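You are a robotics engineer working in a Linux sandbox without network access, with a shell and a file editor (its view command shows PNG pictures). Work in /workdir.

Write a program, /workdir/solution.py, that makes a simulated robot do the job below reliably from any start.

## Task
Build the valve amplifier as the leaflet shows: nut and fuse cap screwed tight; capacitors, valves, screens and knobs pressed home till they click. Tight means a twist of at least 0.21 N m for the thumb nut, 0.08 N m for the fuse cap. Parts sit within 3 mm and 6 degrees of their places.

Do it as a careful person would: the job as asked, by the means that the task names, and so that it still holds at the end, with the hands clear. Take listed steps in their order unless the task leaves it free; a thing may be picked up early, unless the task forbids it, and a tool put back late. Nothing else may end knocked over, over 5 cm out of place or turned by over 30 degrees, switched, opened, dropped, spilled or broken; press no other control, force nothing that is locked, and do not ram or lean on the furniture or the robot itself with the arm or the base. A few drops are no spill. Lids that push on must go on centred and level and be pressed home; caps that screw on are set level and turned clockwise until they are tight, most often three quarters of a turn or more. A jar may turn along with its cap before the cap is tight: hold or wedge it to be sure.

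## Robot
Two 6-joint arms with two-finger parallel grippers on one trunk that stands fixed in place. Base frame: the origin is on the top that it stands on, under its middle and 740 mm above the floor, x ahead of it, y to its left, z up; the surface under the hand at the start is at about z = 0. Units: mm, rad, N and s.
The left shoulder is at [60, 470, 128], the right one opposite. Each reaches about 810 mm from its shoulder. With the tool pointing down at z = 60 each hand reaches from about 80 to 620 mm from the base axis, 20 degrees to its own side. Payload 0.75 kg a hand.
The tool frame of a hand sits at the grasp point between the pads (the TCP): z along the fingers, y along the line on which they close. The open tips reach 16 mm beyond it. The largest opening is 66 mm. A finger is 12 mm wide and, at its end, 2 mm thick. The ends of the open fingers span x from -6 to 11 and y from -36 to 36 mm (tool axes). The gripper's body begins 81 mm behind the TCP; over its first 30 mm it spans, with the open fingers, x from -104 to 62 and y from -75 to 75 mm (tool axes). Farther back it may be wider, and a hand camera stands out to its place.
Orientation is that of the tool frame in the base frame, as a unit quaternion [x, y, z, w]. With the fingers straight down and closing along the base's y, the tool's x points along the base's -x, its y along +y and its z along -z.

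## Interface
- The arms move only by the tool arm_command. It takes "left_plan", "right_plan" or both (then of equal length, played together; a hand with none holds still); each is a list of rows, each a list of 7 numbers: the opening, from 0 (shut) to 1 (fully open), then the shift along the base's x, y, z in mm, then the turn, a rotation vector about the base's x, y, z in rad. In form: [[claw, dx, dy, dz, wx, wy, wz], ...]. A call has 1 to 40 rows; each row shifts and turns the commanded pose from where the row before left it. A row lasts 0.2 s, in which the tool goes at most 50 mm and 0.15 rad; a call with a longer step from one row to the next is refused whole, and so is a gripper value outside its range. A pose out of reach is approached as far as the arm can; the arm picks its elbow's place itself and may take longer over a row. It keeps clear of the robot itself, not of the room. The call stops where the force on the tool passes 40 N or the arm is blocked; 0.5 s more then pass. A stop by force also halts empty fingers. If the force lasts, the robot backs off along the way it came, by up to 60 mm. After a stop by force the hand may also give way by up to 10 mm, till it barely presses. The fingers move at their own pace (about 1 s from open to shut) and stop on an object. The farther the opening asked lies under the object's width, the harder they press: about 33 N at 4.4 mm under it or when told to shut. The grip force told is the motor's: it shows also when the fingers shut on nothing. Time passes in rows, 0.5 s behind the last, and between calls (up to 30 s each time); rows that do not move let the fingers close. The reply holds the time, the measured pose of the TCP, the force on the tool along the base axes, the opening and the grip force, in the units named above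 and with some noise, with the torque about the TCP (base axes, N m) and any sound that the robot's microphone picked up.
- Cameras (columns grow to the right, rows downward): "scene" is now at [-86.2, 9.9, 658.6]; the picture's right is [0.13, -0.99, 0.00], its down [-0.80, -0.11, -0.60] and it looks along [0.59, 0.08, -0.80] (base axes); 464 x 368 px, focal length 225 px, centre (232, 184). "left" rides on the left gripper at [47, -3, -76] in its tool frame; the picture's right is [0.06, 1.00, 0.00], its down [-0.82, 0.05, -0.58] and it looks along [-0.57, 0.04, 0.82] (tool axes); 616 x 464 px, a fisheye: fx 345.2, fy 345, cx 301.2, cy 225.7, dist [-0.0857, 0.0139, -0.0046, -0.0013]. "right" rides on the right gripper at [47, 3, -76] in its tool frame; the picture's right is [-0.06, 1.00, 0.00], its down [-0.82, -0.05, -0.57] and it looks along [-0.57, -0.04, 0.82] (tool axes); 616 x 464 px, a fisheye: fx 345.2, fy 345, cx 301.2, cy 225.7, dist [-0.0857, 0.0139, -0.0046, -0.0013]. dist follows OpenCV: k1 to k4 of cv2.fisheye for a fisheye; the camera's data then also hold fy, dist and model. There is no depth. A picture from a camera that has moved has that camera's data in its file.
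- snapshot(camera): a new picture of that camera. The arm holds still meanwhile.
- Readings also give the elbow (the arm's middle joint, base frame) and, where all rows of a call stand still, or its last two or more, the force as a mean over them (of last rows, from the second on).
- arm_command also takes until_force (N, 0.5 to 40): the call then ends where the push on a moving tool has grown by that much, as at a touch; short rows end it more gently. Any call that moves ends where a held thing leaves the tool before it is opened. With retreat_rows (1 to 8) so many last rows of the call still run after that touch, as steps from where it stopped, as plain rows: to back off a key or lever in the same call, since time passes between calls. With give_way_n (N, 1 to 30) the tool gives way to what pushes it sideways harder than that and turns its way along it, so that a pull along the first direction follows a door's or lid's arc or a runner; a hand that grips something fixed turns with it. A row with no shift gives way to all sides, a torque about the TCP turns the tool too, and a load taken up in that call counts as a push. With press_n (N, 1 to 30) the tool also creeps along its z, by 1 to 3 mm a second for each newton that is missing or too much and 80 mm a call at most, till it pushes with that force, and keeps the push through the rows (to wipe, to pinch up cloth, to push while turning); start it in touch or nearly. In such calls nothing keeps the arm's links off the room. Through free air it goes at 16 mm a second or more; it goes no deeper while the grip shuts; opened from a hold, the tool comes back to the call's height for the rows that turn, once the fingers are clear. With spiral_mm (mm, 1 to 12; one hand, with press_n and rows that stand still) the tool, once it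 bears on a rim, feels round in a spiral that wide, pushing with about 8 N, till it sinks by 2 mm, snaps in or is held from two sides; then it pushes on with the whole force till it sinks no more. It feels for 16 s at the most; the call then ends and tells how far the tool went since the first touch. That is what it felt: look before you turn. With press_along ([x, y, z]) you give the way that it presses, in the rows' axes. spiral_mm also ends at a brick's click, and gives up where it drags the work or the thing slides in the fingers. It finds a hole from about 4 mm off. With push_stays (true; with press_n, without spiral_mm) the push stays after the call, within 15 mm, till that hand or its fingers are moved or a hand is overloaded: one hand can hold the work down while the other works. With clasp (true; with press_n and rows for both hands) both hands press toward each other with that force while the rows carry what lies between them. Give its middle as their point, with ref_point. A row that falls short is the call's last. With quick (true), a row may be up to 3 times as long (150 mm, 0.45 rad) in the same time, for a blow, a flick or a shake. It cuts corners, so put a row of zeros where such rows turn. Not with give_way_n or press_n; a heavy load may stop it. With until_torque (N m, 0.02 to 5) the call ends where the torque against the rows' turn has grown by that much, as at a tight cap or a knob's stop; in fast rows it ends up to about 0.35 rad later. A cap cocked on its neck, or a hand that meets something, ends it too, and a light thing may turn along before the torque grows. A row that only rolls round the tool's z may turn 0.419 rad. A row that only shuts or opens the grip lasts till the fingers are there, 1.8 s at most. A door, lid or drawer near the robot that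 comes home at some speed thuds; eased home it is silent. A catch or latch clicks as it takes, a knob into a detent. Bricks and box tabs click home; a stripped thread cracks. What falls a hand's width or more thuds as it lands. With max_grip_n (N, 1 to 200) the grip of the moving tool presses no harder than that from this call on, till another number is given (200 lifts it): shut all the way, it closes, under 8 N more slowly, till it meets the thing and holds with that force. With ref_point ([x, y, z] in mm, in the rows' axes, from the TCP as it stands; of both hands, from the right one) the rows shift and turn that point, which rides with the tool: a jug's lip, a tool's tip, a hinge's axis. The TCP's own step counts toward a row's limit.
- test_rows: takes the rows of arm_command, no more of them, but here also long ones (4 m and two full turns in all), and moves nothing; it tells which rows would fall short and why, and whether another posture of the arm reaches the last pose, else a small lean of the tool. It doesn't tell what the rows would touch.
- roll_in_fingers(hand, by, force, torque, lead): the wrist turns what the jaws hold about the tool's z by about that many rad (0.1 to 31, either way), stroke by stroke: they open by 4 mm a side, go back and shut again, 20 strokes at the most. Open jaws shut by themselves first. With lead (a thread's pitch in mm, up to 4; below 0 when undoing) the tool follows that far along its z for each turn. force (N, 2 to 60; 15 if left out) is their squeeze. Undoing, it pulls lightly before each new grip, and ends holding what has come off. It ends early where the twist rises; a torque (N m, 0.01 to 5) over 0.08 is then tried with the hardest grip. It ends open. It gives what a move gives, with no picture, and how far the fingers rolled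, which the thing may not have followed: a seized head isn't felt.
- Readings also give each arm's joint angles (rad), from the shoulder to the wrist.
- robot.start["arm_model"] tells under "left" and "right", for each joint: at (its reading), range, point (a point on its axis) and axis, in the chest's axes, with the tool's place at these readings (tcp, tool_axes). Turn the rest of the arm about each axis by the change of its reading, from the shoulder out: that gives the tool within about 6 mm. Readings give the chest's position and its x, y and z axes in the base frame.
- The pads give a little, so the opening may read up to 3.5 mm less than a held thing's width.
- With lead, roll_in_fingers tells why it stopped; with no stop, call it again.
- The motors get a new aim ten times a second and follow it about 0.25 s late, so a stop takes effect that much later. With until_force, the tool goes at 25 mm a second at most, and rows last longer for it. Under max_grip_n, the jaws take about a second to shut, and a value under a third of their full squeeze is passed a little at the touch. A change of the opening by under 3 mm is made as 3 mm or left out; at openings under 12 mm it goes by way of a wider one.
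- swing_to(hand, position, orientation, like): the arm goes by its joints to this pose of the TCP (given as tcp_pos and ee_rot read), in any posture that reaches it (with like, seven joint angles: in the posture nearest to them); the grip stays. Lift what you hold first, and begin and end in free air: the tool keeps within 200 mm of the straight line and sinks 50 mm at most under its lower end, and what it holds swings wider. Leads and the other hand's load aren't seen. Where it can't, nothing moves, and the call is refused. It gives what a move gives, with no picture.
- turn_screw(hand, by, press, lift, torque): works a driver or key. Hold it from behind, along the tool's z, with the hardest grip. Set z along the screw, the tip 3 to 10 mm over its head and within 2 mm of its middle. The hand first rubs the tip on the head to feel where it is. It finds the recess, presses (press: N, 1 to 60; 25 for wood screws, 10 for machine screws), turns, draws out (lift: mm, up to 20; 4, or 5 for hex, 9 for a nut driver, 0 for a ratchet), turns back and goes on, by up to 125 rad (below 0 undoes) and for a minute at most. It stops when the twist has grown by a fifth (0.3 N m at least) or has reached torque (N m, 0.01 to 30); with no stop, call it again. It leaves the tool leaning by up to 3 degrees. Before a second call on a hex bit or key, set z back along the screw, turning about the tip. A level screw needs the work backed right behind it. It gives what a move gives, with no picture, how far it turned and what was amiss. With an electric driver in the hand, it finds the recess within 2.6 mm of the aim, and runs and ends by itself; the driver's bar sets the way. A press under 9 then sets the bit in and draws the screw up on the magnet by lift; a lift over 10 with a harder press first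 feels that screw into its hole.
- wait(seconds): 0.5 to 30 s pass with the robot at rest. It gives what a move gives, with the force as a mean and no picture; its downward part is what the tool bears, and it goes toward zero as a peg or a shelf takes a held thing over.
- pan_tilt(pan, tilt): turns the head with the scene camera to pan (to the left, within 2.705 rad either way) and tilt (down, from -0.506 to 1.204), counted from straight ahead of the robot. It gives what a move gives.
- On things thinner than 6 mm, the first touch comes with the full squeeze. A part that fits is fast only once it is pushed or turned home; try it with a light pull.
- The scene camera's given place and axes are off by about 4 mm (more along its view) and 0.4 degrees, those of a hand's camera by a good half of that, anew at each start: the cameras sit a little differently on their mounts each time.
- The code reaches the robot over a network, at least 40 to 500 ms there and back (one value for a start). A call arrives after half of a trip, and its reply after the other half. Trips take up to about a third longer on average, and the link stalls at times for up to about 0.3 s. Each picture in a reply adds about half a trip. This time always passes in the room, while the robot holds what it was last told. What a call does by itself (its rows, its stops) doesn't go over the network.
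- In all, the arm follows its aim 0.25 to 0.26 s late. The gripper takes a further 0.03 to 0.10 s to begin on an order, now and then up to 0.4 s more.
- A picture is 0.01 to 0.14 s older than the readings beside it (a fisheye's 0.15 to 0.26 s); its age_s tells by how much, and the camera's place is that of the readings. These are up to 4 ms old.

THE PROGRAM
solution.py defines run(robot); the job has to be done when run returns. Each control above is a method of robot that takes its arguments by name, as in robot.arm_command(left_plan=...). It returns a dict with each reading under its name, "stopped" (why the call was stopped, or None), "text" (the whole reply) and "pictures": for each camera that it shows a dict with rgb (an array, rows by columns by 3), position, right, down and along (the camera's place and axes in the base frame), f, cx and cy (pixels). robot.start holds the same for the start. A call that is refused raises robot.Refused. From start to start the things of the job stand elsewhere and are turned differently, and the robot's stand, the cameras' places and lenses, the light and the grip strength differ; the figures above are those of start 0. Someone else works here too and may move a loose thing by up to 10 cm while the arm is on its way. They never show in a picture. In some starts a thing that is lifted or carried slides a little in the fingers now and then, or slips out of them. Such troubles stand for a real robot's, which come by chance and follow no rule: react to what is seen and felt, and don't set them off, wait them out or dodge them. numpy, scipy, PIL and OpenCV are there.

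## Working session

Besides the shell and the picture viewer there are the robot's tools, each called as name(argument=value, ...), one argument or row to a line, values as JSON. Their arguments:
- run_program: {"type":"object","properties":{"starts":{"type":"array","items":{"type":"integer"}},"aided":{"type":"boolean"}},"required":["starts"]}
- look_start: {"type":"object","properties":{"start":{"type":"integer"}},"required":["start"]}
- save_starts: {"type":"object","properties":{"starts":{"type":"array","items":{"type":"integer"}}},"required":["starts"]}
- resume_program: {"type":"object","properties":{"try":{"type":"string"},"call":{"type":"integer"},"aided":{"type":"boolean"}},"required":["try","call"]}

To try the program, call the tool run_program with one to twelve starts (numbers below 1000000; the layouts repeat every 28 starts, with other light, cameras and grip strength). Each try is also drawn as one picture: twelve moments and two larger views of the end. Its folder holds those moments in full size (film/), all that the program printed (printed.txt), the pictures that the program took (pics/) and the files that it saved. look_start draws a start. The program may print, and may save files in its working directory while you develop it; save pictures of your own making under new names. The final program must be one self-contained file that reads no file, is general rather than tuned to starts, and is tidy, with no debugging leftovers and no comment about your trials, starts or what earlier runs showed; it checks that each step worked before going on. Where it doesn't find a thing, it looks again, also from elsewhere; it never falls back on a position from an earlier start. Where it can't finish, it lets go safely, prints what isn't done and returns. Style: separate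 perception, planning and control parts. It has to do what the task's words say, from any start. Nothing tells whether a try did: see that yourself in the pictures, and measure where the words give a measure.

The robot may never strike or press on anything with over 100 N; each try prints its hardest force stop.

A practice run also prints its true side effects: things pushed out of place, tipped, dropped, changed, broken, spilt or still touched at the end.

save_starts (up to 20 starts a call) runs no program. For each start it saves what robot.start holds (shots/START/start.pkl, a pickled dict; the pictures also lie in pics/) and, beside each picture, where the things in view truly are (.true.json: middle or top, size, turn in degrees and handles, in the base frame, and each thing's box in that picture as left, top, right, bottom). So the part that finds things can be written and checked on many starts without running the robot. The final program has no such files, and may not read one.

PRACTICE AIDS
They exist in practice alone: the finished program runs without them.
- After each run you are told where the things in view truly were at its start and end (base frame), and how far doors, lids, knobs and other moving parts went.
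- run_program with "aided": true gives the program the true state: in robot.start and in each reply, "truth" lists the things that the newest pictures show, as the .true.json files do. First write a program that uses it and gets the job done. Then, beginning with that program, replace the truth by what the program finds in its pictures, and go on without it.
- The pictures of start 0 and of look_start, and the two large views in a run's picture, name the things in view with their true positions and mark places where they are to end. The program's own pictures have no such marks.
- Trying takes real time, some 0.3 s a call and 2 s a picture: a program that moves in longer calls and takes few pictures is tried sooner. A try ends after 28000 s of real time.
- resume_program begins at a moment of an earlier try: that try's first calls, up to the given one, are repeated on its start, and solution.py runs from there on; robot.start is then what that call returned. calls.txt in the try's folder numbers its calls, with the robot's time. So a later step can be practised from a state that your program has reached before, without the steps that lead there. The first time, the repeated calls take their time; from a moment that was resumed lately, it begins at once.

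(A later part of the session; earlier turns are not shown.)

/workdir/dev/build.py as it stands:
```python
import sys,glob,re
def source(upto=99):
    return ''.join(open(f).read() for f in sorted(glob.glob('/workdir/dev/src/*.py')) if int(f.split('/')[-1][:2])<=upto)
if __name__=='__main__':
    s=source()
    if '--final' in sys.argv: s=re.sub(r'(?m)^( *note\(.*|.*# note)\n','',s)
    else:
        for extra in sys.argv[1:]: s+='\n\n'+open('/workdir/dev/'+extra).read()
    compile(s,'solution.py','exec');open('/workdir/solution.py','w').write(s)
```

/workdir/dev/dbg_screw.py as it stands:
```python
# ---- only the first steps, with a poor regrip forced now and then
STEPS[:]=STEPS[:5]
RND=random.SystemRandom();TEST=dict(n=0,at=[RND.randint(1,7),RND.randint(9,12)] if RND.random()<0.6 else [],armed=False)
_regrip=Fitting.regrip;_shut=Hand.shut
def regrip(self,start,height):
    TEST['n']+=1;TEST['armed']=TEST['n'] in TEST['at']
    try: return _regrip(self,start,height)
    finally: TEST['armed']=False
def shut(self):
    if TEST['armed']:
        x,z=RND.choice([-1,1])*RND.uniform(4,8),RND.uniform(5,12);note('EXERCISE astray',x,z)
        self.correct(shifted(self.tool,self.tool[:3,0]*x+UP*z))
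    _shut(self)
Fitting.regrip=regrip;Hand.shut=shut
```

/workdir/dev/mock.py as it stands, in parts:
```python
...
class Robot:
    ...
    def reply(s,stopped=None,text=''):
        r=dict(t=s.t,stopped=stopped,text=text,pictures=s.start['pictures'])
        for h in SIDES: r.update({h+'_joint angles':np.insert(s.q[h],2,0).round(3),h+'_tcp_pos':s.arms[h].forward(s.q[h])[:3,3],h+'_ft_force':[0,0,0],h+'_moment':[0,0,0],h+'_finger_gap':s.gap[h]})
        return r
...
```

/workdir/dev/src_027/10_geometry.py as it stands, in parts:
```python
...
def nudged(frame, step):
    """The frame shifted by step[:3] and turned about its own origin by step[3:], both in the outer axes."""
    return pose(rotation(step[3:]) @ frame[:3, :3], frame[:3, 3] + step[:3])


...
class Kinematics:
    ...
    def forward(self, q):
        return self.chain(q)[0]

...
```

```bash
cd /workdir/dev; cat mock.py; ls -t /tmp/*/notes.txt /workdir/dev/notes.txt 2>/dev/null | head
```

```text
"""Dry run of solution.py on a kinematic mock, to catch Python errors."""
import sys,os,pickle,random
src=open('/workdir/solution.py').read();exec(compile(src,'solution.py','exec'))
sys.path.insert(0,'/workdir/dev');from tools import load
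run_name=sys.argv[1];D=load(run_name);os.makedirs('/tmp/mock',exist_ok=True);os.chdir('/tmp/mock');open('notes.txt','w')
class Robot:
    class Refused(Exception): pass
    def __init__(s):
        s.start=pickle.load(open('/workdir/shots/%d/start.pkl'%(int(run_name.split('start')[1])%28),'rb'));s.t=0;s.arms={h:Kinematics(h) for h in SIDES}
        s.q={h:np.array(s.start[h+'_joint angles'])[[0,1,3,4,5,6]] for h in SIDES};s.aim={h:s.arms[h].forward(s.q[h]) for h in SIDES};s.gap={h:66. for h in SIDES};s.width=20;s.turned=0
    def reply(s,stopped=None,text=''):
        r=dict(t=s.t,stopped=stopped,text=text,pictures=s.start['pictures'])
        for h in SIDES: r.update({h+'_joint angles':np.insert(s.q[h],2,0).round(3),h+'_tcp_pos':s.arms[h].forward(s.q[h])[:3,3],h+'_ft_force':[0,0,0],h+'_moment':[0,0,0],h+'_finger_gap':s.gap[h]})
        return r
    def snapshot(s,camera): s.t+=.4;return s.reply()
    def pan_tilt(s,pan,tilt): return s.reply()
    def wait(s,seconds): return s.reply()
    def arm_command(s,left_plan=None,right_plan=None,**o):
        text='';s.t+=.8
        for h,pl in (('left',left_plan),('right',right_plan)):
            if pl is None: continue
            assert 1<=len(pl)<=40
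            for i,r in enumerate(pl):
                r=np.array(r);assert np.isfinite(r).all() and 0<=r[0]<=1 and np.linalg.norm(r[1:4])<=50
                w=np.linalg.norm(r[4:]);assert w<=.15 or (w<=.419 and not r[1:4].any() and np.linalg.norm(np.cross(unit(r[4:]),s.aim[h][:3,2]))<.01),r
                s.aim[h]=nudged(s.aim[h],r[1:]);s.t+=.2;q=s.arms[h].solve(s.aim[h])
                if np.isnan(q).any() or (q<Kinematics.LOW).any() or (q>Kinematics.HIGH).any(): print('out of reach',h,q);text='out of reach';continue
                tq=s.arms[h].weight_torques(*s.arms[h].chain(q));q=q+850*tq/Hand.STIFFNESS;pl_=Hand.PLAY+Hand.PLAY_PER_LOAD*np.abs(tq)*.9;s.q[h]=np.clip(s.q[h],q-pl_,q+pl_);s.gap[h]=r[0]*66 if r[0] else s.width-1
                if o.get('until_force',99)<10 and i==4: return s.reply('force',"on the row's line")
                if 'until_torque' in o:
                    s.turned+=w
                    if s.turned>30: s.aim[h]=s.arms[h].forward(s.q[h]);return s.reply('the torque grew','')
            if text or 'press_n' in o: s.aim[h]=s.arms[h].forward(s.q[h])
        return s.reply(None,text)|({'heard':'snap'} if random.random()<.3 else {})
robot=Robot();KINDS={k.name:k for k in KIT}
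def survey(self):
    self.model.__dict__.update({k:v for k,v in D['cal'].items() if k!='arms'});room=self.room=self.rig.room=Room(self.model,D['leaflet'],D.get('wall',2000))
    for hand in self.rig.hands.values(): hand.correct(hand.parking,200,0)
    room.parts=[Part(KINDS[n],f,a,fit,1,1) for n,f,a,fit,w in pickle.load(open(f'/workdir/dev/stock_{run_name}.pkl','rb'))]
    for e in D['log']:
        if 'joints' in e:
            P=Picture(e['data']);P.taken=e['side'],e['joints'],e['gap'];self.rig.place(P);room.bare|=bare_cells(P,room.cells)
    room.update_clutter();spots=room.cells[::4,::4].reshape(-1,3)+UP*10;self.spots=spots[room.in_work_area(spots)]
    for side,hand in self.rig.hands.items(): self.set_up_camera(hand)
Scout.survey=survey
def refit(picture,part,doubt,rays=500):
    if part.state!=UPSIDE_DOWN: robot.width=HOLDS[payload(part).kind][0];robot.turned=0
    return Part(part.kind,part.foot,part.axis,.8 if part.state!=UPSIDE_DOWN else 0,1,1)
def track_chassis(picture,camera,*a): return camera,np.eye(6)*100,1.0
def fit_edges(picture,kind,frame,*a): return frame
def seen_close(picture,part): return refit(picture,part,8)
if os.path.exists('/workdir/dev/mock_more.py'): exec(open('/workdir/dev/mock_more.py').read())
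run(robot);print('t',robot.t)
/tmp/mock/notes.txt
```

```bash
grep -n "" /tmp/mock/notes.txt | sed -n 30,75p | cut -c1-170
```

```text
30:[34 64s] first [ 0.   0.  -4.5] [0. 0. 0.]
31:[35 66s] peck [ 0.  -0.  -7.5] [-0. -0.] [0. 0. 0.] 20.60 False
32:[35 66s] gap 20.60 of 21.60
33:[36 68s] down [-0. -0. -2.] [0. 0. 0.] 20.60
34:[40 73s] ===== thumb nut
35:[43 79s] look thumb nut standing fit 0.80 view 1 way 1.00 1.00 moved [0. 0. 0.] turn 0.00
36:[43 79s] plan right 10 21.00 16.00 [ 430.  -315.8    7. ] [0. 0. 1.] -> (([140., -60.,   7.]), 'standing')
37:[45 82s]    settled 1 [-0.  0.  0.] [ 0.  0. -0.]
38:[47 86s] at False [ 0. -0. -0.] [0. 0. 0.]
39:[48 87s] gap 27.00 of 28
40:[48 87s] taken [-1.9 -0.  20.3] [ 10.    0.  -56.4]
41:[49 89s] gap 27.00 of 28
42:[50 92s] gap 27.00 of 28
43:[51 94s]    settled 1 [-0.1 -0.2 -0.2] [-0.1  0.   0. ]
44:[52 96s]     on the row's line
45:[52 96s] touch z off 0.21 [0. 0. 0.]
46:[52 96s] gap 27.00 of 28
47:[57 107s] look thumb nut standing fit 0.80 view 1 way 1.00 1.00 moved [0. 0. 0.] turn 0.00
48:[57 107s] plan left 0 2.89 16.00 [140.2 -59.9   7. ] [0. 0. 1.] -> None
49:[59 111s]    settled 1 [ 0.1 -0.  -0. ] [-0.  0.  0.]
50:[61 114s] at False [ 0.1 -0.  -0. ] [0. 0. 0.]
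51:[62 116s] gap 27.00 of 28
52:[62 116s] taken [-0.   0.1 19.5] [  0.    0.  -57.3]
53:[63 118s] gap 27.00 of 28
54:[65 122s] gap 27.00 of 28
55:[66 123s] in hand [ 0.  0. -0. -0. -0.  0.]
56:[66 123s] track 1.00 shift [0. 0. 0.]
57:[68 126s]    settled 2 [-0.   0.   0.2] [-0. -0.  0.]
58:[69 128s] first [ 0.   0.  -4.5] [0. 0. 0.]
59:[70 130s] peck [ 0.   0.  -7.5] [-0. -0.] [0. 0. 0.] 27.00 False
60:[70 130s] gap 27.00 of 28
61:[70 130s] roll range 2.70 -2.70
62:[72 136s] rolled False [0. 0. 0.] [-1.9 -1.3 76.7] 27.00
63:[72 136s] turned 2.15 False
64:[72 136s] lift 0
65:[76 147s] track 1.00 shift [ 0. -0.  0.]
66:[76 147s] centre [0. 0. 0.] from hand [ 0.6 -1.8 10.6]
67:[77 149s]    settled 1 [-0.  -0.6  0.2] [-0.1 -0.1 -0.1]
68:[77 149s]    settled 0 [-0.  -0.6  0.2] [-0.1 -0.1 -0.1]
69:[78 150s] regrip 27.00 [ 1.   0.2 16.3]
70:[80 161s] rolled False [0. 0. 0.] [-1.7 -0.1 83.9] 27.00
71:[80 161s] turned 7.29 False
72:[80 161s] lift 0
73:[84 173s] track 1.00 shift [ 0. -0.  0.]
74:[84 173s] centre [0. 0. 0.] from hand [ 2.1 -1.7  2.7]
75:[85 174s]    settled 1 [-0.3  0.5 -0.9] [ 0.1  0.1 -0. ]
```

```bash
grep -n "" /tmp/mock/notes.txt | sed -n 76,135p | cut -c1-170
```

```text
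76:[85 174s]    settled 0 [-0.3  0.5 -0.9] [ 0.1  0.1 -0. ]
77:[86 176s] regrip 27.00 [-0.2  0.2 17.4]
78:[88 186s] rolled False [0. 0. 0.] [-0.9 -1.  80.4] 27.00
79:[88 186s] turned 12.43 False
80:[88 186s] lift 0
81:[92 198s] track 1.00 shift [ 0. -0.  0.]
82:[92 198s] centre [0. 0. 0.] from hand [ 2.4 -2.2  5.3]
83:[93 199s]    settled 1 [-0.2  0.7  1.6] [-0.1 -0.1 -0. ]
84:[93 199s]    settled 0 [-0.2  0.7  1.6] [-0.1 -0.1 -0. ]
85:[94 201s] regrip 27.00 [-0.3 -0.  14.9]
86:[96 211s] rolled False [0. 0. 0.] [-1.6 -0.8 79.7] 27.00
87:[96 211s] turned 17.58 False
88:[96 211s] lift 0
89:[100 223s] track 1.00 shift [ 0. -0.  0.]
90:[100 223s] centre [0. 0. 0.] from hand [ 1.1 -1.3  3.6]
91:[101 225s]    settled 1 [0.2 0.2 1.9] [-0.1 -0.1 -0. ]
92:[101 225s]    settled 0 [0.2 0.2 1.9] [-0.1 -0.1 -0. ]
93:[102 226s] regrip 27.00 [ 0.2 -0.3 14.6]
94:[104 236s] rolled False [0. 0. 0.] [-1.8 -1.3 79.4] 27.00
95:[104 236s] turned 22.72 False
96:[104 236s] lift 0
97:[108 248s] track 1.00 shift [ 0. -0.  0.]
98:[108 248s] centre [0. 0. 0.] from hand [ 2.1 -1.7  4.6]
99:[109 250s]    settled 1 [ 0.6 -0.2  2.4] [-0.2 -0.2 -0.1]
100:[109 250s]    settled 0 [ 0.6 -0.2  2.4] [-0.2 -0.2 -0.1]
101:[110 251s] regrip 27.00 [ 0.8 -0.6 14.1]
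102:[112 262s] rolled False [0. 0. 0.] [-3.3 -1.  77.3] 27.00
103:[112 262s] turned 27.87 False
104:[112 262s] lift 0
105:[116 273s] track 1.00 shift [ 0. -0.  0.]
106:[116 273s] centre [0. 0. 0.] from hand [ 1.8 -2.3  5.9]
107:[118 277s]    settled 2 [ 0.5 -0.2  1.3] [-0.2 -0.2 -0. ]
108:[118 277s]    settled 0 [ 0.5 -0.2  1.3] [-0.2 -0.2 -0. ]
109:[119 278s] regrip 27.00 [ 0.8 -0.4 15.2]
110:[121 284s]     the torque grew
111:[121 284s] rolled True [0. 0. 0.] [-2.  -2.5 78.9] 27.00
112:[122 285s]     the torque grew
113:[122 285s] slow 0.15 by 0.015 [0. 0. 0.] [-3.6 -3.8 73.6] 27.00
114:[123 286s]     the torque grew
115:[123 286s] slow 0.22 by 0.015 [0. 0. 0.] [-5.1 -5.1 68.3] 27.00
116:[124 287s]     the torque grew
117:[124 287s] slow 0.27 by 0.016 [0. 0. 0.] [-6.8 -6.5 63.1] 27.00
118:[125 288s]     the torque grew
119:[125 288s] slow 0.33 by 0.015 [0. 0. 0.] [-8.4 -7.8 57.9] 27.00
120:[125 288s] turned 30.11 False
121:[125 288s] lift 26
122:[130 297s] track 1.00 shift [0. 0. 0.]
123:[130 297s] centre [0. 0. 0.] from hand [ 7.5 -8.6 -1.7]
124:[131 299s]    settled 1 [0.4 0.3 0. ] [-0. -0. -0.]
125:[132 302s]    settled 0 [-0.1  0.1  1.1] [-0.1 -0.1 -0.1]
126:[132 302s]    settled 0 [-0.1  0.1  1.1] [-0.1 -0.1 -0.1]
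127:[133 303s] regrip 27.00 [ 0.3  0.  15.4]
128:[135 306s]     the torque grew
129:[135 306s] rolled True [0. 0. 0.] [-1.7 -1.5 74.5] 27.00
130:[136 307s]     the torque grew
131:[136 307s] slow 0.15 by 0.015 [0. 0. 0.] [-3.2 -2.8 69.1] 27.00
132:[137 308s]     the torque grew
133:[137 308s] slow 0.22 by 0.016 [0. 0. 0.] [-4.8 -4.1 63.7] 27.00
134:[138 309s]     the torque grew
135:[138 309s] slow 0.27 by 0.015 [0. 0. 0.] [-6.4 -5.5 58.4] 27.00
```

```bash
cd /workdir/dev; python3 - <<'EOF'
s=open('mock.py').read()
s=s.replace("""                s.aim[h]=nudged(s.aim[h],r[1:]);s.t+=.2""","""                if 'until_torque' in o and s.turned>30: s.aim[h]=s.arms[h].forward(s.q[h]);return s.reply('the torque grew','')
                s.aim[h]=nudged(s.aim[h],r[1:]);s.t+=.2""")
open('mock.py','w').write(s)
EOF
time OMP_NUM_THREADS=1 timeout 570 python3 mock.py 009_start22 2>&1 | tail -15; grep -c TIGHT /tmp/mock/notes.txt
```

```text
The amplifier is built.
t 1589.2000000001144
2
real	1m5.387s
user	1m4.436s
sys	0m0.926s
```

```bash
cd /workdir/dev; python3 build.py dbg_plain.py dbg_screw.py
```

```text
(no output)
```

run_program(
  starts=[421,434,397,414,392,396,398,403,407,418,419,402],
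  aided=true,
)

```text
start 421: the program crashed; ended at 0 s after 0 calls; force stops 0; side effects: none; picture: runs/035_start421/film.png
truly, at the start (base frame, mm): amplifier chassis middle [320.0, 61.0, 46.0], turned 10.0 degrees; ring transformer middle [298.0, 507.0, 15.0], turned 96.0 degrees; clamp disc middle [413.0, 263.0, 6.0], turned 0.0 degrees; fuse middle [288.0, -119.0, 20.0], turned -74.0 degrees; thumb nut middle [610.0, -238.0, 7.0], turned -95.0 degrees; blue capacitor middle [366.0, -101.0, 15.0], turned -103.0 degrees; blue capacitor middle [424.0, -223.0, 15.0], turned 45.0 degrees; red rectifier valve middle [442.0, -109.0, 13.0], turned 154.0 degrees; large black valve middle [409.0, 403.0, 16.0], turned 58.0 degrees; large black valve middle [266.0, 421.0, 16.0], turned 41.0 degrees; small green valve middle [141.0, 249.0, 10.0], turned -150.0 degrees; valve screen middle [245.0, -255.0, 15.0], turned 72.0 degrees; small green valve middle [438.0, -330.0, 10.0], turned -46.0 degrees; valve screen middle [548.0, 383.0, 15.0], turned 5.0 degrees; small green valve middle [322.0, 259.0, 10.0], turned 51.0 degrees; valve screen middle [530.0, -339.0, 15.0], turned 77.0 degrees
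truly, at the end (base frame, mm): amplifier chassis middle [320.0, 61.0, 46.0], turned 10.0 degrees; ring transformer middle [298.0, 507.0, 15.0], turned 96.0 degrees; clamp disc middle [413.0, 263.0, 6.0], turned 0.0 degrees; fuse middle [288.0, -119.0, 20.0], turned -74.0 degrees; thumb nut middle [610.0, -238.0, 7.0], turned -95.0 degrees; blue capacitor middle [366.0, -101.0, 15.0], turned -103.0 degrees; blue capacitor middle [424.0, -223.0, 15.0], turned 45.0 degrees; red rectifier valve middle [442.0, -109.0, 13.0], turned 154.0 degrees; large black valve middle [409.0, 403.0, 16.0], turned 58.0 degrees; large black valve middle [266.0, 421.0, 16.0], turned 41.0 degrees; small green valve middle [141.0, 249.0, 10.0], turned -150.0 degrees; valve screen middle [245.0, -255.0, 15.0], turned 72.0 degrees; small green valve middle [438.0, -330.0, 10.0], turned -46.0 degrees; valve screen middle [548.0, 383.0, 15.0], turned 5.0 degrees; small green valve middle [322.0, 259.0, 10.0], turned 51.0 degrees; valve screen middle [530.0, -339.0, 15.0], turned 77.0 degrees
Traceback (most recent call last):
  File "solution.py", line 2645, in <module>
    STEPS[:]=STEPS[:5]
    ~~~~~^^^
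TypeError: 'tuple' object does not support item assignment

start 434: the program crashed; ended at 0 s after 0 calls; force stops 0; side effects: none; picture: runs/035_start434/film.png
truly, at the start (base frame, mm): amplifier chassis middle [348.0, 50.0, 46.0], turned -90.0 degrees; ring transformer middle [363.0, 343.0, 15.0], turned -96.0 degrees; clamp disc middle [169.0, 210.0, 6.0], turned 141.0 degrees; fuse middle [391.0, -196.0, 20.0], turned -90.0 degrees; thumb nut middle [335.0, -237.0, 7.0], turned 111.0 degrees; blue capacitor middle [259.0, -216.0, 15.0], turned 16.0 degrees; blue capacitor middle [580.0, -233.0, 15.0], turned -8.0 degrees; red rectifier valve middle [206.0, -119.0, 13.0], turned -105.0 degrees; large black valve middle [255.0, 467.0, 16.0], turned 169.0 degrees; large black valve middle [357.0, 512.0, 16.0], turned 33.0 degrees; small green valve middle [324.0, 267.0, 10.0], turned 135.0 degrees; valve screen middle [164.0, 56.0, 15.0], turned 141.0 degrees; small green valve middle [317.0, -311.0, 10.0], turned -69.0 degrees; valve screen middle [447.0, 434.0, 15.0], turned 177.0 degrees; small green valve middle [397.0, 256.0, 10.0], turned -17.0 degrees; valve screen middle [389.0, -289.0, 15.0], turned -81.0 degrees
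truly, at the end (base frame, mm): amplifier chassis middle [348.0, 50.0, 46.0], turned -90.0 degrees; ring transformer middle [363.0, 343.0, 15.0], turned -96.0 degrees; clamp disc middle [169.0, 210.0, 6.0], turned 141.0 degrees; fuse middle [391.0, -196.0, 20.0], turned -90.0 degrees; thumb nut middle [335.0, -237.0, 7.0], turned 111.0 degrees; blue capacitor middle [259.0, -216.0, 15.0], turned 16.0 degrees; blue capacitor middle [580.0, -233.0, 15.0], turned -8.0 degrees; red rectifier valve middle [206.0, -119.0, 13.0], turned -105.0 degrees; large black valve middle [255.0, 467.0, 16.0], turned 169.0 degrees; large black valve middle [357.0, 512.0, 16.0], turned 33.0 degrees; small green valve middle [324.0, 267.0, 10.0], turned 135.0 degrees; valve screen middle [164.0, 56.0, 15.0], turned 141.0 degrees; small green valve middle [317.0, -311.0, 10.0], turned -69.0 degrees; valve screen middle [447.0, 434.0, 15.0], turned 177.0 degrees; small green valve middle [397.0, 256.0, 10.0], turned -17.0 degrees; valve screen middle [389.0, -289.0, 15.0], turned -81.0 degrees
Traceback (most recent call last):
  File "solution.py", line 2645, in <module>
    STEPS[:]=STEPS[:5]
    ~~~~~^^^
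TypeError: 'tuple' object does not support item assignment

start 397: the program crashed; ended at 0 s after 0 calls; force stops 0; side effects: none; picture: runs/035_start397/film.png
truly, at the start (base frame, mm): amplifier chassis middle [379.0, 64.0, 46.0], turned -86.0 degrees; ring transformer middle [550.0, 351.0, 15.0], turned 9.0 degrees; clamp disc middle [345.0, 311.0, 6.0], turned 82.0 degrees; fuse middle [307.0, -145.0, 20.0], turned -94.0 degrees; thumb nut middle [226.0, -127.0, 7.0], turned -131.0 degrees; blue capacitor middle [255.0, -204.0, 15.0], turned 101.0 degrees; blue capacitor middle [377.0, -252.0, 15.0], turned 41.0 degrees; red rectifier valve middle [406.0, -169.0, 13.0], turned 88.0 degrees; large black valve middle [163.0, 222.0, 16.0], turned 6.0 degrees; large black valve middle [251.0, 444.0, 16.0], turned 71.0 degrees; small green valve middle [343.0, 402.0, 10.0], turned -152.0 degrees; valve screen middle [277.0, -287.0, 15.0], turned 134.0 degrees; small green valve middle [545.0, -341.0, 10.0], turned -22.0 degrees; valve screen middle [495.0, 445.0, 15.0], turned 11.0 degrees; small green valve middle [237.0, 347.0, 10.0], turned 106.0 degrees; valve screen middle [449.0, -291.0, 15.0], turned 93.0 degrees
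truly, at the end (base frame, mm): amplifier chassis middle [379.0, 64.0, 46.0], turned -86.0 degrees; ring transformer middle [550.0, 351.0, 15.0], turned 9.0 degrees; clamp disc middle [345.0, 311.0, 6.0], turned 82.0 degrees; fuse middle [307.0, -145.0, 20.0], turned -94.0 degrees; thumb nut middle [226.0, -127.0, 7.0], turned -131.0 degrees; blue capacitor middle [255.0, -204.0, 15.0], turned 101.0 degrees; blue capacitor middle [377.0, -252.0, 15.0], turned 41.0 degrees; red rectifier valve middle [406.0, -169.0, 13.0], turned 88.0 degrees; large black valve middle [163.0, 222.0, 16.0], turned 6.0 degrees; large black valve middle [251.0, 444.0, 16.0], turned 71.0 degrees; small green valve middle [343.0, 402.0, 10.0], turned -152.0 degrees; valve screen middle [277.0, -287.0, 15.0], turned 134.0 degrees; small green valve middle [545.0, -341.0, 10.0], turned -22.0 degrees; valve screen middle [495.0, 445.0, 15.0], turned 11.0 degrees; small green valve middle [237.0, 347.0, 10.0], turned 106.0 degrees; valve screen middle [449.0, -291.0, 15.0], turned 93.0 degrees
Traceback (most recent call last):
  File "solution.py", line 2645, in <module>
    STEPS[:]=STEPS[:5]
    ~~~~~^^^
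TypeError: 'tuple' object does not support item assignment

start 414: the program crashed; ended at 0 s after 0 calls; force stops 0; side effects: none; picture: runs/035_start414/film.png
truly, at the start (base frame, mm): amplifier chassis middle [298.0, 0.0, 46.0], turned -90.0 degrees; ring transformer middle [162.0, 304.0, 15.0], turned -106.0 degrees; clamp disc middle [299.0, 319.0, 6.0], turned 115.0 degrees; fuse middle [252.0, -206.0, 20.0], turned -102.0 degrees; thumb nut middle [431.0, -316.0, 7.0], turned -86.0 degrees; blue capacitor middle [224.0, -264.0, 15.0], turned -87.0 degrees; blue capacitor middle [135.0, 29.0, 15.0], turned -45.0 degrees; red rectifier valve middle [339.0, -208.0, 13.0], turned -146.0 degrees; large black valve middle [475.0, 426.0, 16.0], turned -52.0 degrees; large black valve middle [344.0, 231.0, 16.0], turned -95.0 degrees; small green valve middle [456.0, 257.0, 10.0], turned -90.0 degrees; valve screen middle [502.0, -289.0, 15.0], turned 166.0 degrees; small green valve middle [410.0, -194.0, 10.0], turned -70.0 degrees; valve screen middle [61.0, 135.0, 15.0], turned 42.0 degrees; small green valve middle [587.0, 241.0, 10.0], turned 81.0 degrees; valve screen middle [324.0, -286.0, 15.0], turned 72.0 degrees
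truly, at the end (base frame, mm): amplifier chassis middle [298.0, 0.0, 46.0], turned -90.0 degrees; ring transformer middle [162.0, 304.0, 15.0], turned -106.0 degrees; clamp disc middle [299.0, 319.0, 6.0], turned 115.0 degrees; fuse middle [252.0, -206.0, 20.0], turned -102.0 degrees; thumb nut middle [431.0, -316.0, 7.0], turned -86.0 degrees; blue capacitor middle [224.0, -264.0, 15.0], turned -87.0 degrees; blue capacitor middle [135.0, 29.0, 15.0], turned -45.0 degrees; red rectifier valve middle [339.0, -208.0, 13.0], turned -146.0 degrees; large black valve middle [475.0, 426.0, 16.0], turned -52.0 degrees; large black valve middle [344.0, 231.0, 16.0], turned -95.0 degrees; small green valve middle [456.0, 257.0, 10.0], turned -90.0 degrees; valve screen middle [502.0, -289.0, 15.0], turned 166.0 degrees; small green valve middle [410.0, -194.0, 10.0], turned -70.0 degrees; valve screen middle [61.0, 135.0, 15.0], turned 42.0 degrees; small green valve middle [587.0, 241.0, 10.0], turned 81.0 degrees; valve screen middle [324.0, -286.0, 15.0], turned 72.0 degrees
Traceback (most recent call last):
  File "solution.py", line 2645, in <module>
    STEPS[:]=STEPS[:5]
    ~~~~~^^^
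TypeError: 'tuple' object does not support item assignment

start 392: the program crashed; ended at 0 s after 0 calls; force stops 0; side effects: none; picture: runs/035_start392/film.png
truly, at the start (base frame, mm): amplifier chassis middle [348.0, 50.0, 46.0], turned -90.0 degrees; ring transformer middle [305.0, 281.0, 15.0], turned -163.0 degrees; clamp disc middle [333.0, 503.0, 6.0], turned -27.0 degrees; fuse middle [368.0, -166.0, 20.0], turned -111.0 degrees; thumb nut middle [416.0, -222.0, 7.0], turned 70.0 degrees; blue capacitor middle [147.0, 90.0, 15.0], turned -35.0 degrees; blue capacitor middle [451.0, -152.0, 15.0], turned 165.0 degrees; red rectifier valve middle [221.0, -144.0, 13.0], turned 112.0 degrees; large black valve middle [598.0, 455.0, 16.0], turned 178.0 degrees; large black valve middle [409.0, 277.0, 16.0], turned 124.0 degrees; small green valve middle [514.0, 365.0, 10.0], turned -3.0 degrees; valve screen middle [107.0, -8.0, 15.0], turned 62.0 degrees; small green valve middle [358.0, -254.0, 10.0], turned -146.0 degrees; valve screen middle [171.0, 355.0, 15.0], turned -126.0 degrees; small green valve middle [223.0, 435.0, 10.0], turned 142.0 degrees; valve screen middle [537.0, -203.0, 15.0], turned 108.0 degrees
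truly, at the end (base frame, mm): amplifier chassis middle [348.0, 50.0, 46.0], turned -90.0 degrees; ring transformer middle [305.0, 281.0, 15.0], turned -163.0 degrees; clamp disc middle [333.0, 503.0, 6.0], turned -27.0 degrees; fuse middle [368.0, -166.0, 20.0], turned -111.0 degrees; thumb nut middle [416.0, -222.0, 7.0], turned 70.0 degrees; blue capacitor middle [147.0, 90.0, 15.0], turned -35.0 degrees; blue capacitor middle [451.0, -152.0, 15.0], turned 165.0 degrees; red rectifier valve middle [221.0, -144.0, 13.0], turned 112.0 degrees; large black valve middle [598.0, 455.0, 16.0], turned 178.0 degrees; large black valve middle [409.0, 277.0, 16.0], turned 124.0 degrees; small green valve middle [514.0, 365.0, 10.0], turned -3.0 degrees; valve screen middle [107.0, -8.0, 15.0], turned 62.0 degrees; small green valve middle [358.0, -254.0, 10.0], turned -146.0 degrees; valve screen middle [171.0, 355.0, 15.0], turned -126.0 degrees; small green valve middle [223.0, 435.0, 10.0], turned 142.0 degrees; valve screen middle [537.0, -203.0, 15.0], turned 108.0 degrees
Traceback (most recent call last):
  File "solution.py", line 2645, in <module>
    STEPS[:]=STEPS[:5]
    ~~~~~^^^
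TypeError: 'tuple' object does not support item assignment

start 396: the program crashed; ended at 0 s after 0 calls; force stops 0; side effects: none; picture: runs/035_start396/film.png
truly, at the start (base frame, mm): amplifier chassis middle [348.0, 50.0, 46.0], turned -90.0 degrees; ring transformer middle [532.0, 376.0, 15.0], turned 87.0 degrees; clamp disc middle [276.0, 341.0, 6.0], turned 85.0 degrees; fuse middle [412.0, -153.0, 20.0], turned -110.0 degrees; thumb nut middle [375.0, -226.0, 7.0], turned 24.0 degrees; blue capacitor middle [275.0, -166.0, 15.0], turned 114.0 degrees; blue capacitor middle [185.0, -92.0, 15.0], turned -104.0 degrees; red rectifier valve middle [591.0, -320.0, 13.0], turned 36.0 degrees; large black valve middle [405.0, 366.0, 16.0], turned -19.0 degrees; large black valve middle [467.0, 267.0, 16.0], turned -26.0 degrees; small green valve middle [193.0, 486.0, 10.0], turned -65.0 degrees; valve screen middle [121.0, -74.0, 15.0], turned -72.0 degrees; small green valve middle [480.0, -87.0, 10.0], turned 161.0 degrees; valve screen middle [169.0, 199.0, 15.0], turned -55.0 degrees; small green valve middle [226.0, 264.0, 10.0], turned 175.0 degrees; valve screen middle [490.0, -215.0, 15.0], turned -167.0 degrees
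truly, at the end (base frame, mm): amplifier chassis middle [348.0, 50.0, 46.0], turned -90.0 degrees; ring transformer middle [532.0, 376.0, 15.0], turned 87.0 degrees; clamp disc middle [276.0, 341.0, 6.0], turned 85.0 degrees; fuse middle [412.0, -153.0, 20.0], turned -110.0 degrees; thumb nut middle [375.0, -226.0, 7.0], turned 24.0 degrees; blue capacitor middle [275.0, -166.0, 15.0], turned 114.0 degrees; blue capacitor middle [185.0, -92.0, 15.0], turned -104.0 degrees; red rectifier valve middle [591.0, -320.0, 13.0], turned 36.0 degrees; large black valve middle [405.0, 366.0, 16.0], turned -19.0 degrees; large black valve middle [467.0, 267.0, 16.0], turned -26.0 degrees; small green valve middle [193.0, 486.0, 10.0], turned -65.0 degrees; valve screen middle [121.0, -74.0, 15.0], turned -72.0 degrees; small green valve middle [480.0, -87.0, 10.0], turned 161.0 degrees; valve screen middle [169.0, 199.0, 15.0], turned -55.0 degrees; small green valve middle [226.0, 264.0, 10.0], turned 175.0 degrees; valve screen middle [490.0, -215.0, 15.0], turned -167.0 degrees
Traceback (most recent call last):
  File "solution.py", line 2645, in <module>
    STEPS[:]=STEPS[:5]
    ~~~~~^^^
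TypeError: 'tuple' object does not support item assignment

start 398: the program crashed; ended at 0 s after 0 calls; force stops 0; side effects: none; picture: runs/035_start398/film.png
truly, at the start (base frame, mm): amplifier chassis middle [346.0, 72.0, 46.0], turned -89.0 degrees; ring transformer middle [364.0, 307.0, 15.0], turned 43.0 degrees; clamp disc middle [343.0, 501.0, 6.0], turned -102.0 degrees; fuse middle [318.0, -154.0, 20.0], turned -93.0 degrees; thumb nut middle [136.0, -356.0, 7.0], turned -5.0 degrees; blue capacitor middle [484.0, -271.0, 15.0], turned -176.0 degrees; blue capacitor middle [192.0, -29.0, 15.0], turned -89.0 degrees; red rectifier valve middle [483.0, -209.0, 13.0], turned -15.0 degrees; large black valve middle [523.0, 330.0, 16.0], turned 154.0 degrees; large black valve middle [388.0, 405.0, 16.0], turned -129.0 degrees; small green valve middle [244.0, 488.0, 10.0], turned -125.0 degrees; valve screen middle [413.0, -140.0, 15.0], turned -72.0 degrees; small green valve middle [252.0, -166.0, 10.0], turned -52.0 degrees; valve screen middle [568.0, 438.0, 15.0], turned 6.0 degrees; small green valve middle [146.0, 255.0, 10.0], turned -58.0 degrees; valve screen middle [60.0, -104.0, 15.0], turned -139.0 degrees
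truly, at the end (base frame, mm): amplifier chassis middle [346.0, 72.0, 46.0], turned -89.0 degrees; ring transformer middle [364.0, 307.0, 15.0], turned 43.0 degrees; clamp disc middle [343.0, 501.0, 6.0], turned -102.0 degrees; fuse middle [318.0, -154.0, 20.0], turned -93.0 degrees; thumb nut middle [136.0, -356.0, 7.0], turned -5.0 degrees; blue capacitor middle [484.0, -271.0, 15.0], turned -176.0 degrees; blue capacitor middle [192.0, -29.0, 15.0], turned -89.0 degrees; red rectifier valve middle [483.0, -209.0, 13.0], turned -15.0 degrees; large black valve middle [523.0, 330.0, 16.0], turned 154.0 degrees; large black valve middle [388.0, 405.0, 16.0], turned -129.0 degrees; small green valve middle [244.0, 488.0, 10.0], turned -125.0 degrees; valve screen middle [413.0, -140.0, 15.0], turned -72.0 degrees; small green valve middle [252.0, -166.0, 10.0], turned -52.0 degrees; valve screen middle [568.0, 438.0, 15.0], turned 6.0 degrees; small green valve middle [146.0, 255.0, 10.0], turned -58.0 degrees; valve screen middle [60.0, -104.0, 15.0], turned -139.0 degrees
Traceback (most recent call last):
  File "solution.py", line 2645, in <module>
    STEPS[:]=STEPS[:5]
    ~~~~~^^^
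TypeError: 'tuple' object does not support item assignment

start 403: the program crashed; ended at 0 s after 0 calls; force stops 0; side effects: none; picture: runs/035_start403/film.png
truly, at the start (base frame, mm): amplifier chassis middle [348.0, 50.0, 46.0], turned -90.0 degrees; ring transformer middle [340.0, 392.0, 15.0], turned -168.0 degrees; clamp disc middle [320.0, 262.0, 6.0], turned 81.0 degrees; fuse middle [385.0, -164.0, 20.0], turned -110.0 degrees; thumb nut middle [213.0, -71.0, 7.0], turned -103.0 degrees; blue capacitor middle [562.0, -236.0, 15.0], turned -149.0 degrees; blue capacitor middle [273.0, -158.0, 15.0], turned 166.0 degrees; red rectifier valve middle [284.0, -277.0, 13.0], turned 142.0 degrees; large black valve middle [577.0, 339.0, 16.0], turned -52.0 degrees; large black valve middle [388.0, 501.0, 16.0], turned -150.0 degrees; small green valve middle [89.0, 91.0, 10.0], turned -11.0 degrees; valve screen middle [479.0, 35.0, 15.0], turned 97.0 degrees; small green valve middle [211.0, -247.0, 10.0], turned -62.0 degrees; valve screen middle [157.0, 335.0, 15.0], turned 76.0 degrees; small green valve middle [495.0, 331.0, 10.0], turned 122.0 degrees; valve screen middle [103.0, -117.0, 15.0], turned -133.0 degrees
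truly, at the end (base frame, mm): amplifier chassis middle [348.0, 50.0, 46.0], turned -90.0 degrees; ring transformer middle [340.0, 392.0, 15.0], turned -168.0 degrees; clamp disc middle [320.0, 262.0, 6.0], turned 81.0 degrees; fuse middle [385.0, -164.0, 20.0], turned -110.0 degrees; thumb nut middle [213.0, -71.0, 7.0], turned -103.0 degrees; blue capacitor middle [562.0, -236.0, 15.0], turned -149.0 degrees; blue capacitor middle [273.0, -158.0, 15.0], turned 166.0 degrees; red rectifier valve middle [284.0, -277.0, 13.0], turned 142.0 degrees; large black valve middle [577.0, 339.0, 16.0], turned -52.0 degrees; large black valve middle [388.0, 501.0, 16.0], turned -150.0 degrees; small green valve middle [89.0, 91.0, 10.0], turned -11.0 degrees; valve screen middle [479.0, 35.0, 15.0], turned 97.0 degrees; small green valve middle [211.0, -247.0, 10.0], turned -62.0 degrees; valve screen middle [157.0, 335.0, 15.0], turned 76.0 degrees; small green valve middle [495.0, 331.0, 10.0], turned 122.0 degrees; valve screen middle [103.0, -117.0, 15.0], turned -133.0 degrees
Traceback (most recent call last):
  File "solution.py", line 2645, in <module>
    STEPS[:]=STEPS[:5]
    ~~~~~^^^
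TypeError: 'tuple' object does not support item assignment

start 407: the program crashed; ended at 0 s after 0 calls; force stops 0; side effects: none; picture: runs/035_start407/film.png
truly, at the start (base frame, mm): amplifier chassis middle [394.0, 44.0, 46.0], turned -90.0 degrees; ring transformer middle [571.0, 356.0, 15.0], turned 174.0 degrees; clamp disc middle [339.0, 263.0, 6.0], turned 88.0 degrees; fuse middle [257.0, -116.0, 20.0], turned -107.0 degrees; thumb nut middle [182.0, -314.0, 7.0], turned 172.0 degrees; blue capacitor middle [502.0, -184.0, 15.0], turned 58.0 degrees; blue capacitor middle [423.0, -317.0, 15.0], turned -50.0 degrees; red rectifier valve middle [226.0, -42.0, 13.0], turned -117.0 degrees; large black valve middle [465.0, 276.0, 16.0], turned 85.0 degrees; large black valve middle [129.0, 126.0, 16.0], turned -67.0 degrees; small green valve middle [511.0, 392.0, 10.0], turned 98.0 degrees; valve screen middle [325.0, -257.0, 15.0], turned 64.0 degrees; small green valve middle [510.0, -239.0, 10.0], turned 6.0 degrees; valve screen middle [118.0, 292.0, 15.0], turned 121.0 degrees; small green valve middle [211.0, 182.0, 10.0], turned -76.0 degrees; valve screen middle [591.0, -169.0, 15.0], turned -179.0 degrees
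truly, at the end (base frame, mm): amplifier chassis middle [394.0, 44.0, 46.0], turned -90.0 degrees; ring transformer middle [571.0, 356.0, 15.0], turned 174.0 degrees; clamp disc middle [339.0, 263.0, 6.0], turned 88.0 degrees; fuse middle [257.0, -116.0, 20.0], turned -107.0 degrees; thumb nut middle [182.0, -314.0, 7.0], turned 172.0 degrees; blue capacitor middle [502.0, -184.0, 15.0], turned 58.0 degrees; blue capacitor middle [423.0, -317.0, 15.0], turned -50.0 degrees; red rectifier valve middle [226.0, -42.0, 13.0], turned -117.0 degrees; large black valve middle [465.0, 276.0, 16.0], turned 85.0 degrees; large black valve middle [129.0, 126.0, 16.0], turned -67.0 degrees; small green valve middle [511.0, 392.0, 10.0], turned 98.0 degrees; valve screen middle [325.0, -257.0, 15.0], turned 64.0 degrees; small green valve middle [510.0, -239.0, 10.0], turned 6.0 degrees; valve screen middle [118.0, 292.0, 15.0], turned 121.0 degrees; small green valve middle [211.0, 182.0, 10.0], turned -76.0 degrees; valve screen middle [591.0, -169.0, 15.0], turned -179.0 degrees
Traceback (most recent call last):
  File "solution.py", line 2645, in <module>
    STEPS[:]=STEPS[:5]
    ~~~~~^^^
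TypeError: 'tuple' object does not support item assignment

start 418: the program crashed; ended at 0 s after 0 calls; force stops 0; side effects: none; picture: runs/035_start418/film.png
truly, at the start (base frame, mm): amplifier chassis middle [298.0, 0.0, 46.0], turned -90.0 degrees; ring transformer middle [247.0, 368.0, 15.0], turned -79.0 degrees; clamp disc middle [400.0, 250.0, 6.0], turned -11.0 degrees; fuse middle [215.0, -193.0, 20.0], turned -90.0 degrees; thumb nut middle [146.0, -159.0, 7.0], turned -50.0 degrees; blue capacitor middle [346.0, -258.0, 15.0], turned -169.0 degrees; blue capacitor middle [274.0, -318.0, 15.0], turned -107.0 degrees; red rectifier valve middle [362.0, -386.0, 13.0], turned -112.0 degrees; large black valve middle [142.0, 149.0, 16.0], turned 67.0 degrees; large black valve middle [506.0, 345.0, 16.0], turned -5.0 degrees; small green valve middle [509.0, 299.0, 10.0], turned -174.0 degrees; valve screen middle [89.0, -246.0, 15.0], turned -131.0 degrees; small green valve middle [436.0, -13.0, 10.0], turned -57.0 degrees; valve screen middle [92.0, 22.0, 15.0], turned -65.0 degrees; small green valve middle [282.0, 233.0, 10.0], turned -102.0 degrees; valve screen middle [522.0, -339.0, 15.0], turned -42.0 degrees
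truly, at the end (base frame, mm): amplifier chassis middle [298.0, 0.0, 46.0], turned -90.0 degrees; ring transformer middle [247.0, 368.0, 15.0], turned -79.0 degrees; clamp disc middle [400.0, 250.0, 6.0], turned -11.0 degrees; fuse middle [215.0, -193.0, 20.0], turned -90.0 degrees; thumb nut middle [146.0, -159.0, 7.0], turned -50.0 degrees; blue capacitor middle [346.0, -258.0, 15.0], turned -169.0 degrees; blue capacitor middle [274.0, -318.0, 15.0], turned -107.0 degrees; red rectifier valve middle [362.0, -386.0, 13.0], turned -112.0 degrees; large black valve middle [142.0, 149.0, 16.0], turned 67.0 degrees; large black valve middle [506.0, 345.0, 16.0], turned -5.0 degrees; small green valve middle [509.0, 299.0, 10.0], turned -174.0 degrees; valve screen middle [89.0, -246.0, 15.0], turned -131.0 degrees; small green valve middle [436.0, -13.0, 10.0], turned -57.0 degrees; valve screen middle [92.0, 22.0, 15.0], turned -65.0 degrees; small green valve middle [282.0, 233.0, 10.0], turned -102.0 degrees; valve screen middle [522.0, -339.0, 15.0], turned -42.0 degrees
Traceback (most recent call last):
  File "solution.py", line 2645, in <module>
    STEPS[:]=STEPS[:5]
    ~~~~~^^^
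TypeError: 'tuple' object does not support item assignment

start 419: the program crashed; ended at 0 s after 0 calls; force stops 0; side effects: none; picture: runs/035_start419/film.png
truly, at the start (base frame, mm): amplifier chassis middle [303.0, 144.0, 46.0], turned 176.0 degrees; ring transformer middle [310.0, 311.0, 15.0], turned -151.0 degrees; clamp disc middle [454.0, 393.0, 6.0], turned 180.0 degrees; fuse middle [269.0, -38.0, 20.0], turned -71.0 degrees; thumb nut middle [331.0, 2.0, 7.0], turned -9.0 degrees; blue capacitor middle [389.0, -84.0, 15.0], turned -173.0 degrees; blue capacitor middle [414.0, -223.0, 15.0], turned -88.0 degrees; red rectifier valve middle [157.0, -59.0, 13.0], turned -57.0 degrees; large black valve middle [95.0, 327.0, 16.0], turned -75.0 degrees; large black valve middle [370.0, 541.0, 16.0], turned -89.0 degrees; small green valve middle [275.0, 415.0, 10.0], turned -33.0 degrees; valve screen middle [437.0, -148.0, 15.0], turned -161.0 degrees; small green valve middle [393.0, -291.0, 10.0], turned 106.0 degrees; valve screen middle [206.0, 516.0, 15.0], turned 178.0 degrees; small green valve middle [297.0, 566.0, 10.0], turned -100.0 degrees; valve screen middle [571.0, -128.0, 15.0], turned -142.0 degrees
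truly, at the end (base frame, mm): amplifier chassis middle [303.0, 144.0, 46.0], turned 176.0 degrees; ring transformer middle [310.0, 311.0, 15.0], turned -151.0 degrees; clamp disc middle [454.0, 393.0, 6.0], turned 180.0 degrees; fuse middle [269.0, -38.0, 20.0], turned -71.0 degrees; thumb nut middle [331.0, 2.0, 7.0], turned -9.0 degrees; blue capacitor middle [389.0, -84.0, 15.0], turned -173.0 degrees; blue capacitor middle [414.0, -223.0, 15.0], turned -88.0 degrees; red rectifier valve middle [157.0, -59.0, 13.0], turned -57.0 degrees; large black valve middle [95.0, 327.0, 16.0], turned -75.0 degrees; large black valve middle [370.0, 541.0, 16.0], turned -89.0 degrees; small green valve middle [275.0, 415.0, 10.0], turned -33.0 degrees; valve screen middle [437.0, -148.0, 15.0], turned -161.0 degrees; small green valve middle [393.0, -291.0, 10.0], turned 106.0 degrees; valve screen middle [206.0, 516.0, 15.0], turned 178.0 degrees; small green valve middle [297.0, 566.0, 10.0], turned -100.0 degrees; valve screen middle [571.0, -128.0, 15.0], turned -142.0 degrees
Traceback (most recent call last):
  File "solution.py", line 2645, in <module>
    STEPS[:]=STEPS[:5]
    ~~~~~^^^
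TypeError: 'tuple' object does not support item assignment

start 402: the program crashed; ended at 0 s after 0 calls; force stops 0; side effects: none; picture: runs/035_start402/film.png
truly, at the start (base frame, mm): amplifier chassis middle [291.0, 70.0, 46.0], turned 2.0 degrees; ring transformer middle [422.0, 300.0, 15.0], turned -106.0 degrees; clamp disc middle [256.0, 338.0, 6.0], turned 168.0 degrees; fuse middle [333.0, -92.0, 20.0], turned -60.0 degrees; thumb nut middle [660.0, -237.0, 7.0], turned -7.0 degrees; blue capacitor middle [189.0, -123.0, 15.0], turned 70.0 degrees; blue capacitor middle [308.0, -236.0, 15.0], turned -115.0 degrees; red rectifier valve middle [428.0, -100.0, 13.0], turned -41.0 degrees; large black valve middle [316.0, 482.0, 16.0], turned 118.0 degrees; large black valve middle [420.0, 384.0, 16.0], turned -4.0 degrees; small green valve middle [658.0, 318.0, 10.0], turned 173.0 degrees; valve screen middle [103.0, -289.0, 15.0], turned 53.0 degrees; small green valve middle [470.0, -241.0, 10.0], turned -57.0 degrees; valve screen middle [72.0, 142.0, 15.0], turned 39.0 degrees; small green valve middle [339.0, 277.0, 10.0], turned 22.0 degrees; valve screen middle [577.0, -248.0, 15.0], turned 164.0 degrees
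truly, at the end (base frame, mm): amplifier chassis middle [291.0, 70.0, 46.0], turned 2.0 degrees; ring transformer middle [422.0, 300.0, 15.0], turned -106.0 degrees; clamp disc middle [256.0, 338.0, 6.0], turned 168.0 degrees; fuse middle [333.0, -92.0, 20.0], turned -60.0 degrees; thumb nut middle [660.0, -237.0, 7.0], turned -7.0 degrees; blue capacitor middle [189.0, -123.0, 15.0], turned 70.0 degrees; blue capacitor middle [308.0, -236.0, 15.0], turned -115.0 degrees; red rectifier valve middle [428.0, -100.0, 13.0], turned -41.0 degrees; large black valve middle [316.0, 482.0, 16.0], turned 118.0 degrees; large black valve middle [420.0, 384.0, 16.0], turned -4.0 degrees; small green valve middle [658.0, 318.0, 10.0], turned 173.0 degrees; valve screen middle [103.0, -289.0, 15.0], turned 53.0 degrees; small green valve middle [470.0, -241.0, 10.0], turned -57.0 degrees; valve screen middle [72.0, 142.0, 15.0], turned 39.0 degrees; small green valve middle [339.0, 277.0, 10.0], turned 22.0 degrees; valve screen middle [577.0, -248.0, 15.0], turned 164.0 degrees
Traceback (most recent call last):
  File "solution.py", line 2645, in <module>
    STEPS[:]=STEPS[:5]
    ~~~~~^^^
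TypeError: 'tuple' object does not support item assignment
```

```bash
cd /workdir/dev; sed -i 's/^STEPS\[:\]=STEPS\[:5\]/STEPS=STEPS[:5]/' dbg_screw.py; python3 build.py dbg_plain.py dbg_screw.py; for i in 1 2; do OMP_NUM_THREADS=1 timeout 250 python3 mock.py 009_start22 2>&1 | tail -5; grep -c "EXERCISE" /tmp/mock/notes.txt; done
```

```text
The amplifier is built.
t 557.1999999999927
0
The amplifier is built.
t 557.1999999999927
0
```

```bash
cd /workdir/dev; for i in 1 2 3 4; do OMP_NUM_THREADS=1 timeout 250 python3 mock.py 009_start22 2>&1 | tail -3; n=$(grep -c "EXERCISE" /tmp/mock/notes.txt); echo $n; [ $n -gt 0 ] && break; done
```

```text
The amplifier is built.
t 557.1999999999927
0
The amplifier is built.
t 557.1999999999927
0
The amplifier is built.
t 557.1999999999927
0
The amplifier is built.
t 557.1999999999927
0
```

```bash
cd /workdir/dev; grep -c regrip /tmp/mock/notes.txt; tail -20 /workdir/solution.py; cat mock_more.py 2>/dev/null
```

```text
12
    except Exception: print(traceback.format_exc());note('CRASH')
    note('END','cpu',time.process_time(),'MB',resource.getrusage(resource.RUSAGE_SELF).ru_maxrss//1024);save()
Rig.call=call;Hand.look=look;Builder.build=build
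np.set_printoptions(precision=1,suppress=True,linewidth=170)


# ---- only the first steps, with a poor regrip forced now and then
STEPS=STEPS[:5]
RND=random.SystemRandom();TEST=dict(n=0,at=[RND.randint(1,7),RND.randint(9,12)] if RND.random()<0.6 else [],armed=False)
_regrip=Fitting.regrip;_shut=Hand.shut
def regrip(self,start,height):
    TEST['n']+=1;TEST['armed']=TEST['n'] in TEST['at']
    try: return _regrip(self,start,height)
    finally: TEST['armed']=False
def shut(self):
    if TEST['armed']:
        x,z=RND.choice([-1,1])*RND.uniform(4,8),RND.uniform(5,12);note('EXERCISE astray',x,z)
        self.correct(shifted(self.tool,self.tool[:3,0]*x+UP*z))
    _shut(self)
Fitting.regrip=regrip;Hand.shut=shut
69:[78 150s] regrip 27.00 [ 1.   0.2 16.3]
77:[86 176s] regrip 27.00 [-0.2  0.2 17.4]
85:[94 201s] regrip 27.00 [-0.3 -0.  14.9]
93:[102 226s] regrip 27.00 [ 0.2 -0.3 14.6]
101:[110 251s] regrip 27.00 [ 0.8 -0.6 14.1]
109:[119 278s] regrip 27.00 [ 0.8 -0.4 15.2]
121:[125 287s] TIGHT 30.05
176:[192 412s] regrip 21.00 [-0.   0.3 21.9]
184:[200 437s] regrip 21.00 [-0.3  0.3 21.9]
192:[208 462s] regrip 21.00 [-0.1 -0.5 19.7]
200:[216 487s] regrip 21.00 [ 0.   0.3 21.5]
208:[225 514s] regrip 21.00 [ 0.5  0.2 20.1]
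216:[234 541s] regrip 21.00 [ 0.5  0.  21.9]
224:[238 547s] TIGHT 30.03
```

```bash
cd /workdir/dev; for i in 1 2 3 4 5 6 7 8; do python3 -c "
import runpy;print(runpy.run_path('/workdir/solution.py')['TEST'])"; done; sed -i 's/if RND.random()<0.6 else/if RND.random()<SHARE else/; s/^STEPS=STEPS\[:5\]/STEPS=STEPS[:5];SHARE=1.0/' dbg_screw.py;  python3 build.py dbg_plain.py dbg_screw.py; OMP_NUM_THREADS=1 timeout 250 python3 mock.py 009_start22 2>&1 | tail -3
```

```text
{'n': 0, 'at': [6, 11], 'armed': False}
{'n': 0, 'at': [1, 11], 'armed': False}
{'n': 0, 'at': [], 'armed': False}
{'n': 0, 'at': [], 'armed': False}
{'n': 0, 'at': [4, 11], 'armed': False}
{'n': 0, 'at': [6, 9], 'armed': False}
{'n': 0, 'at': [3, 12], 'armed': False}
{'n': 0, 'at': [3, 10], 'armed': False}
The amplifier is built.
t 570.1999999999947
[191 410s] EXERCISE astray -5.56 5.49
[193 413s] regrip 21.00 [ 6.   0.1 27.5]
[195 424s] rolled False [0. 0. 0.] [-1.9 -7.9 47.5] 21.00
[195 424s] turned 7.90 False
[195 424s] lift 39
[200 438s] track 1.00 shift [-0.  0.  0.]
[200 438s] centre [0. 0. 0.] from hand [  2.7   3.1 -36.2]
[201 439s]    settled 1 [ 0.2 -0.3 -0. ] [ 0.2 -0.3  0. ]
[202 442s]    settled 0 [ 0.   0.  -0.1] [ 0.   0.  -0.1]
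[202 442s]    settled 0 [ 0.   0.  -0.1] [ 0.   0.  -0.1]
[203 444s] regrip 21.00 [ 0.4 -0.  22.1]
[205 454s] rolled False [0. 0. 0.] [ 2.3 -1.9 44.7] 21.00
[205 454s] turned 13.05 False
[205 454s] lift 0
[209 466s] track 1.00 shift [-0.  0. -0.]
--
```

```bash
cd /workdir/dev; sed -i 's/SHARE=1.0/SHARE=0.65/' dbg_screw.py; python3 build.py dbg_plain.py dbg_screw.py; python3 -c "
import runpy;print(runpy.run_path('/workdir/solution.py')['TEST'])"
```

```text
{'n': 0, 'at': [], 'armed': False}
```

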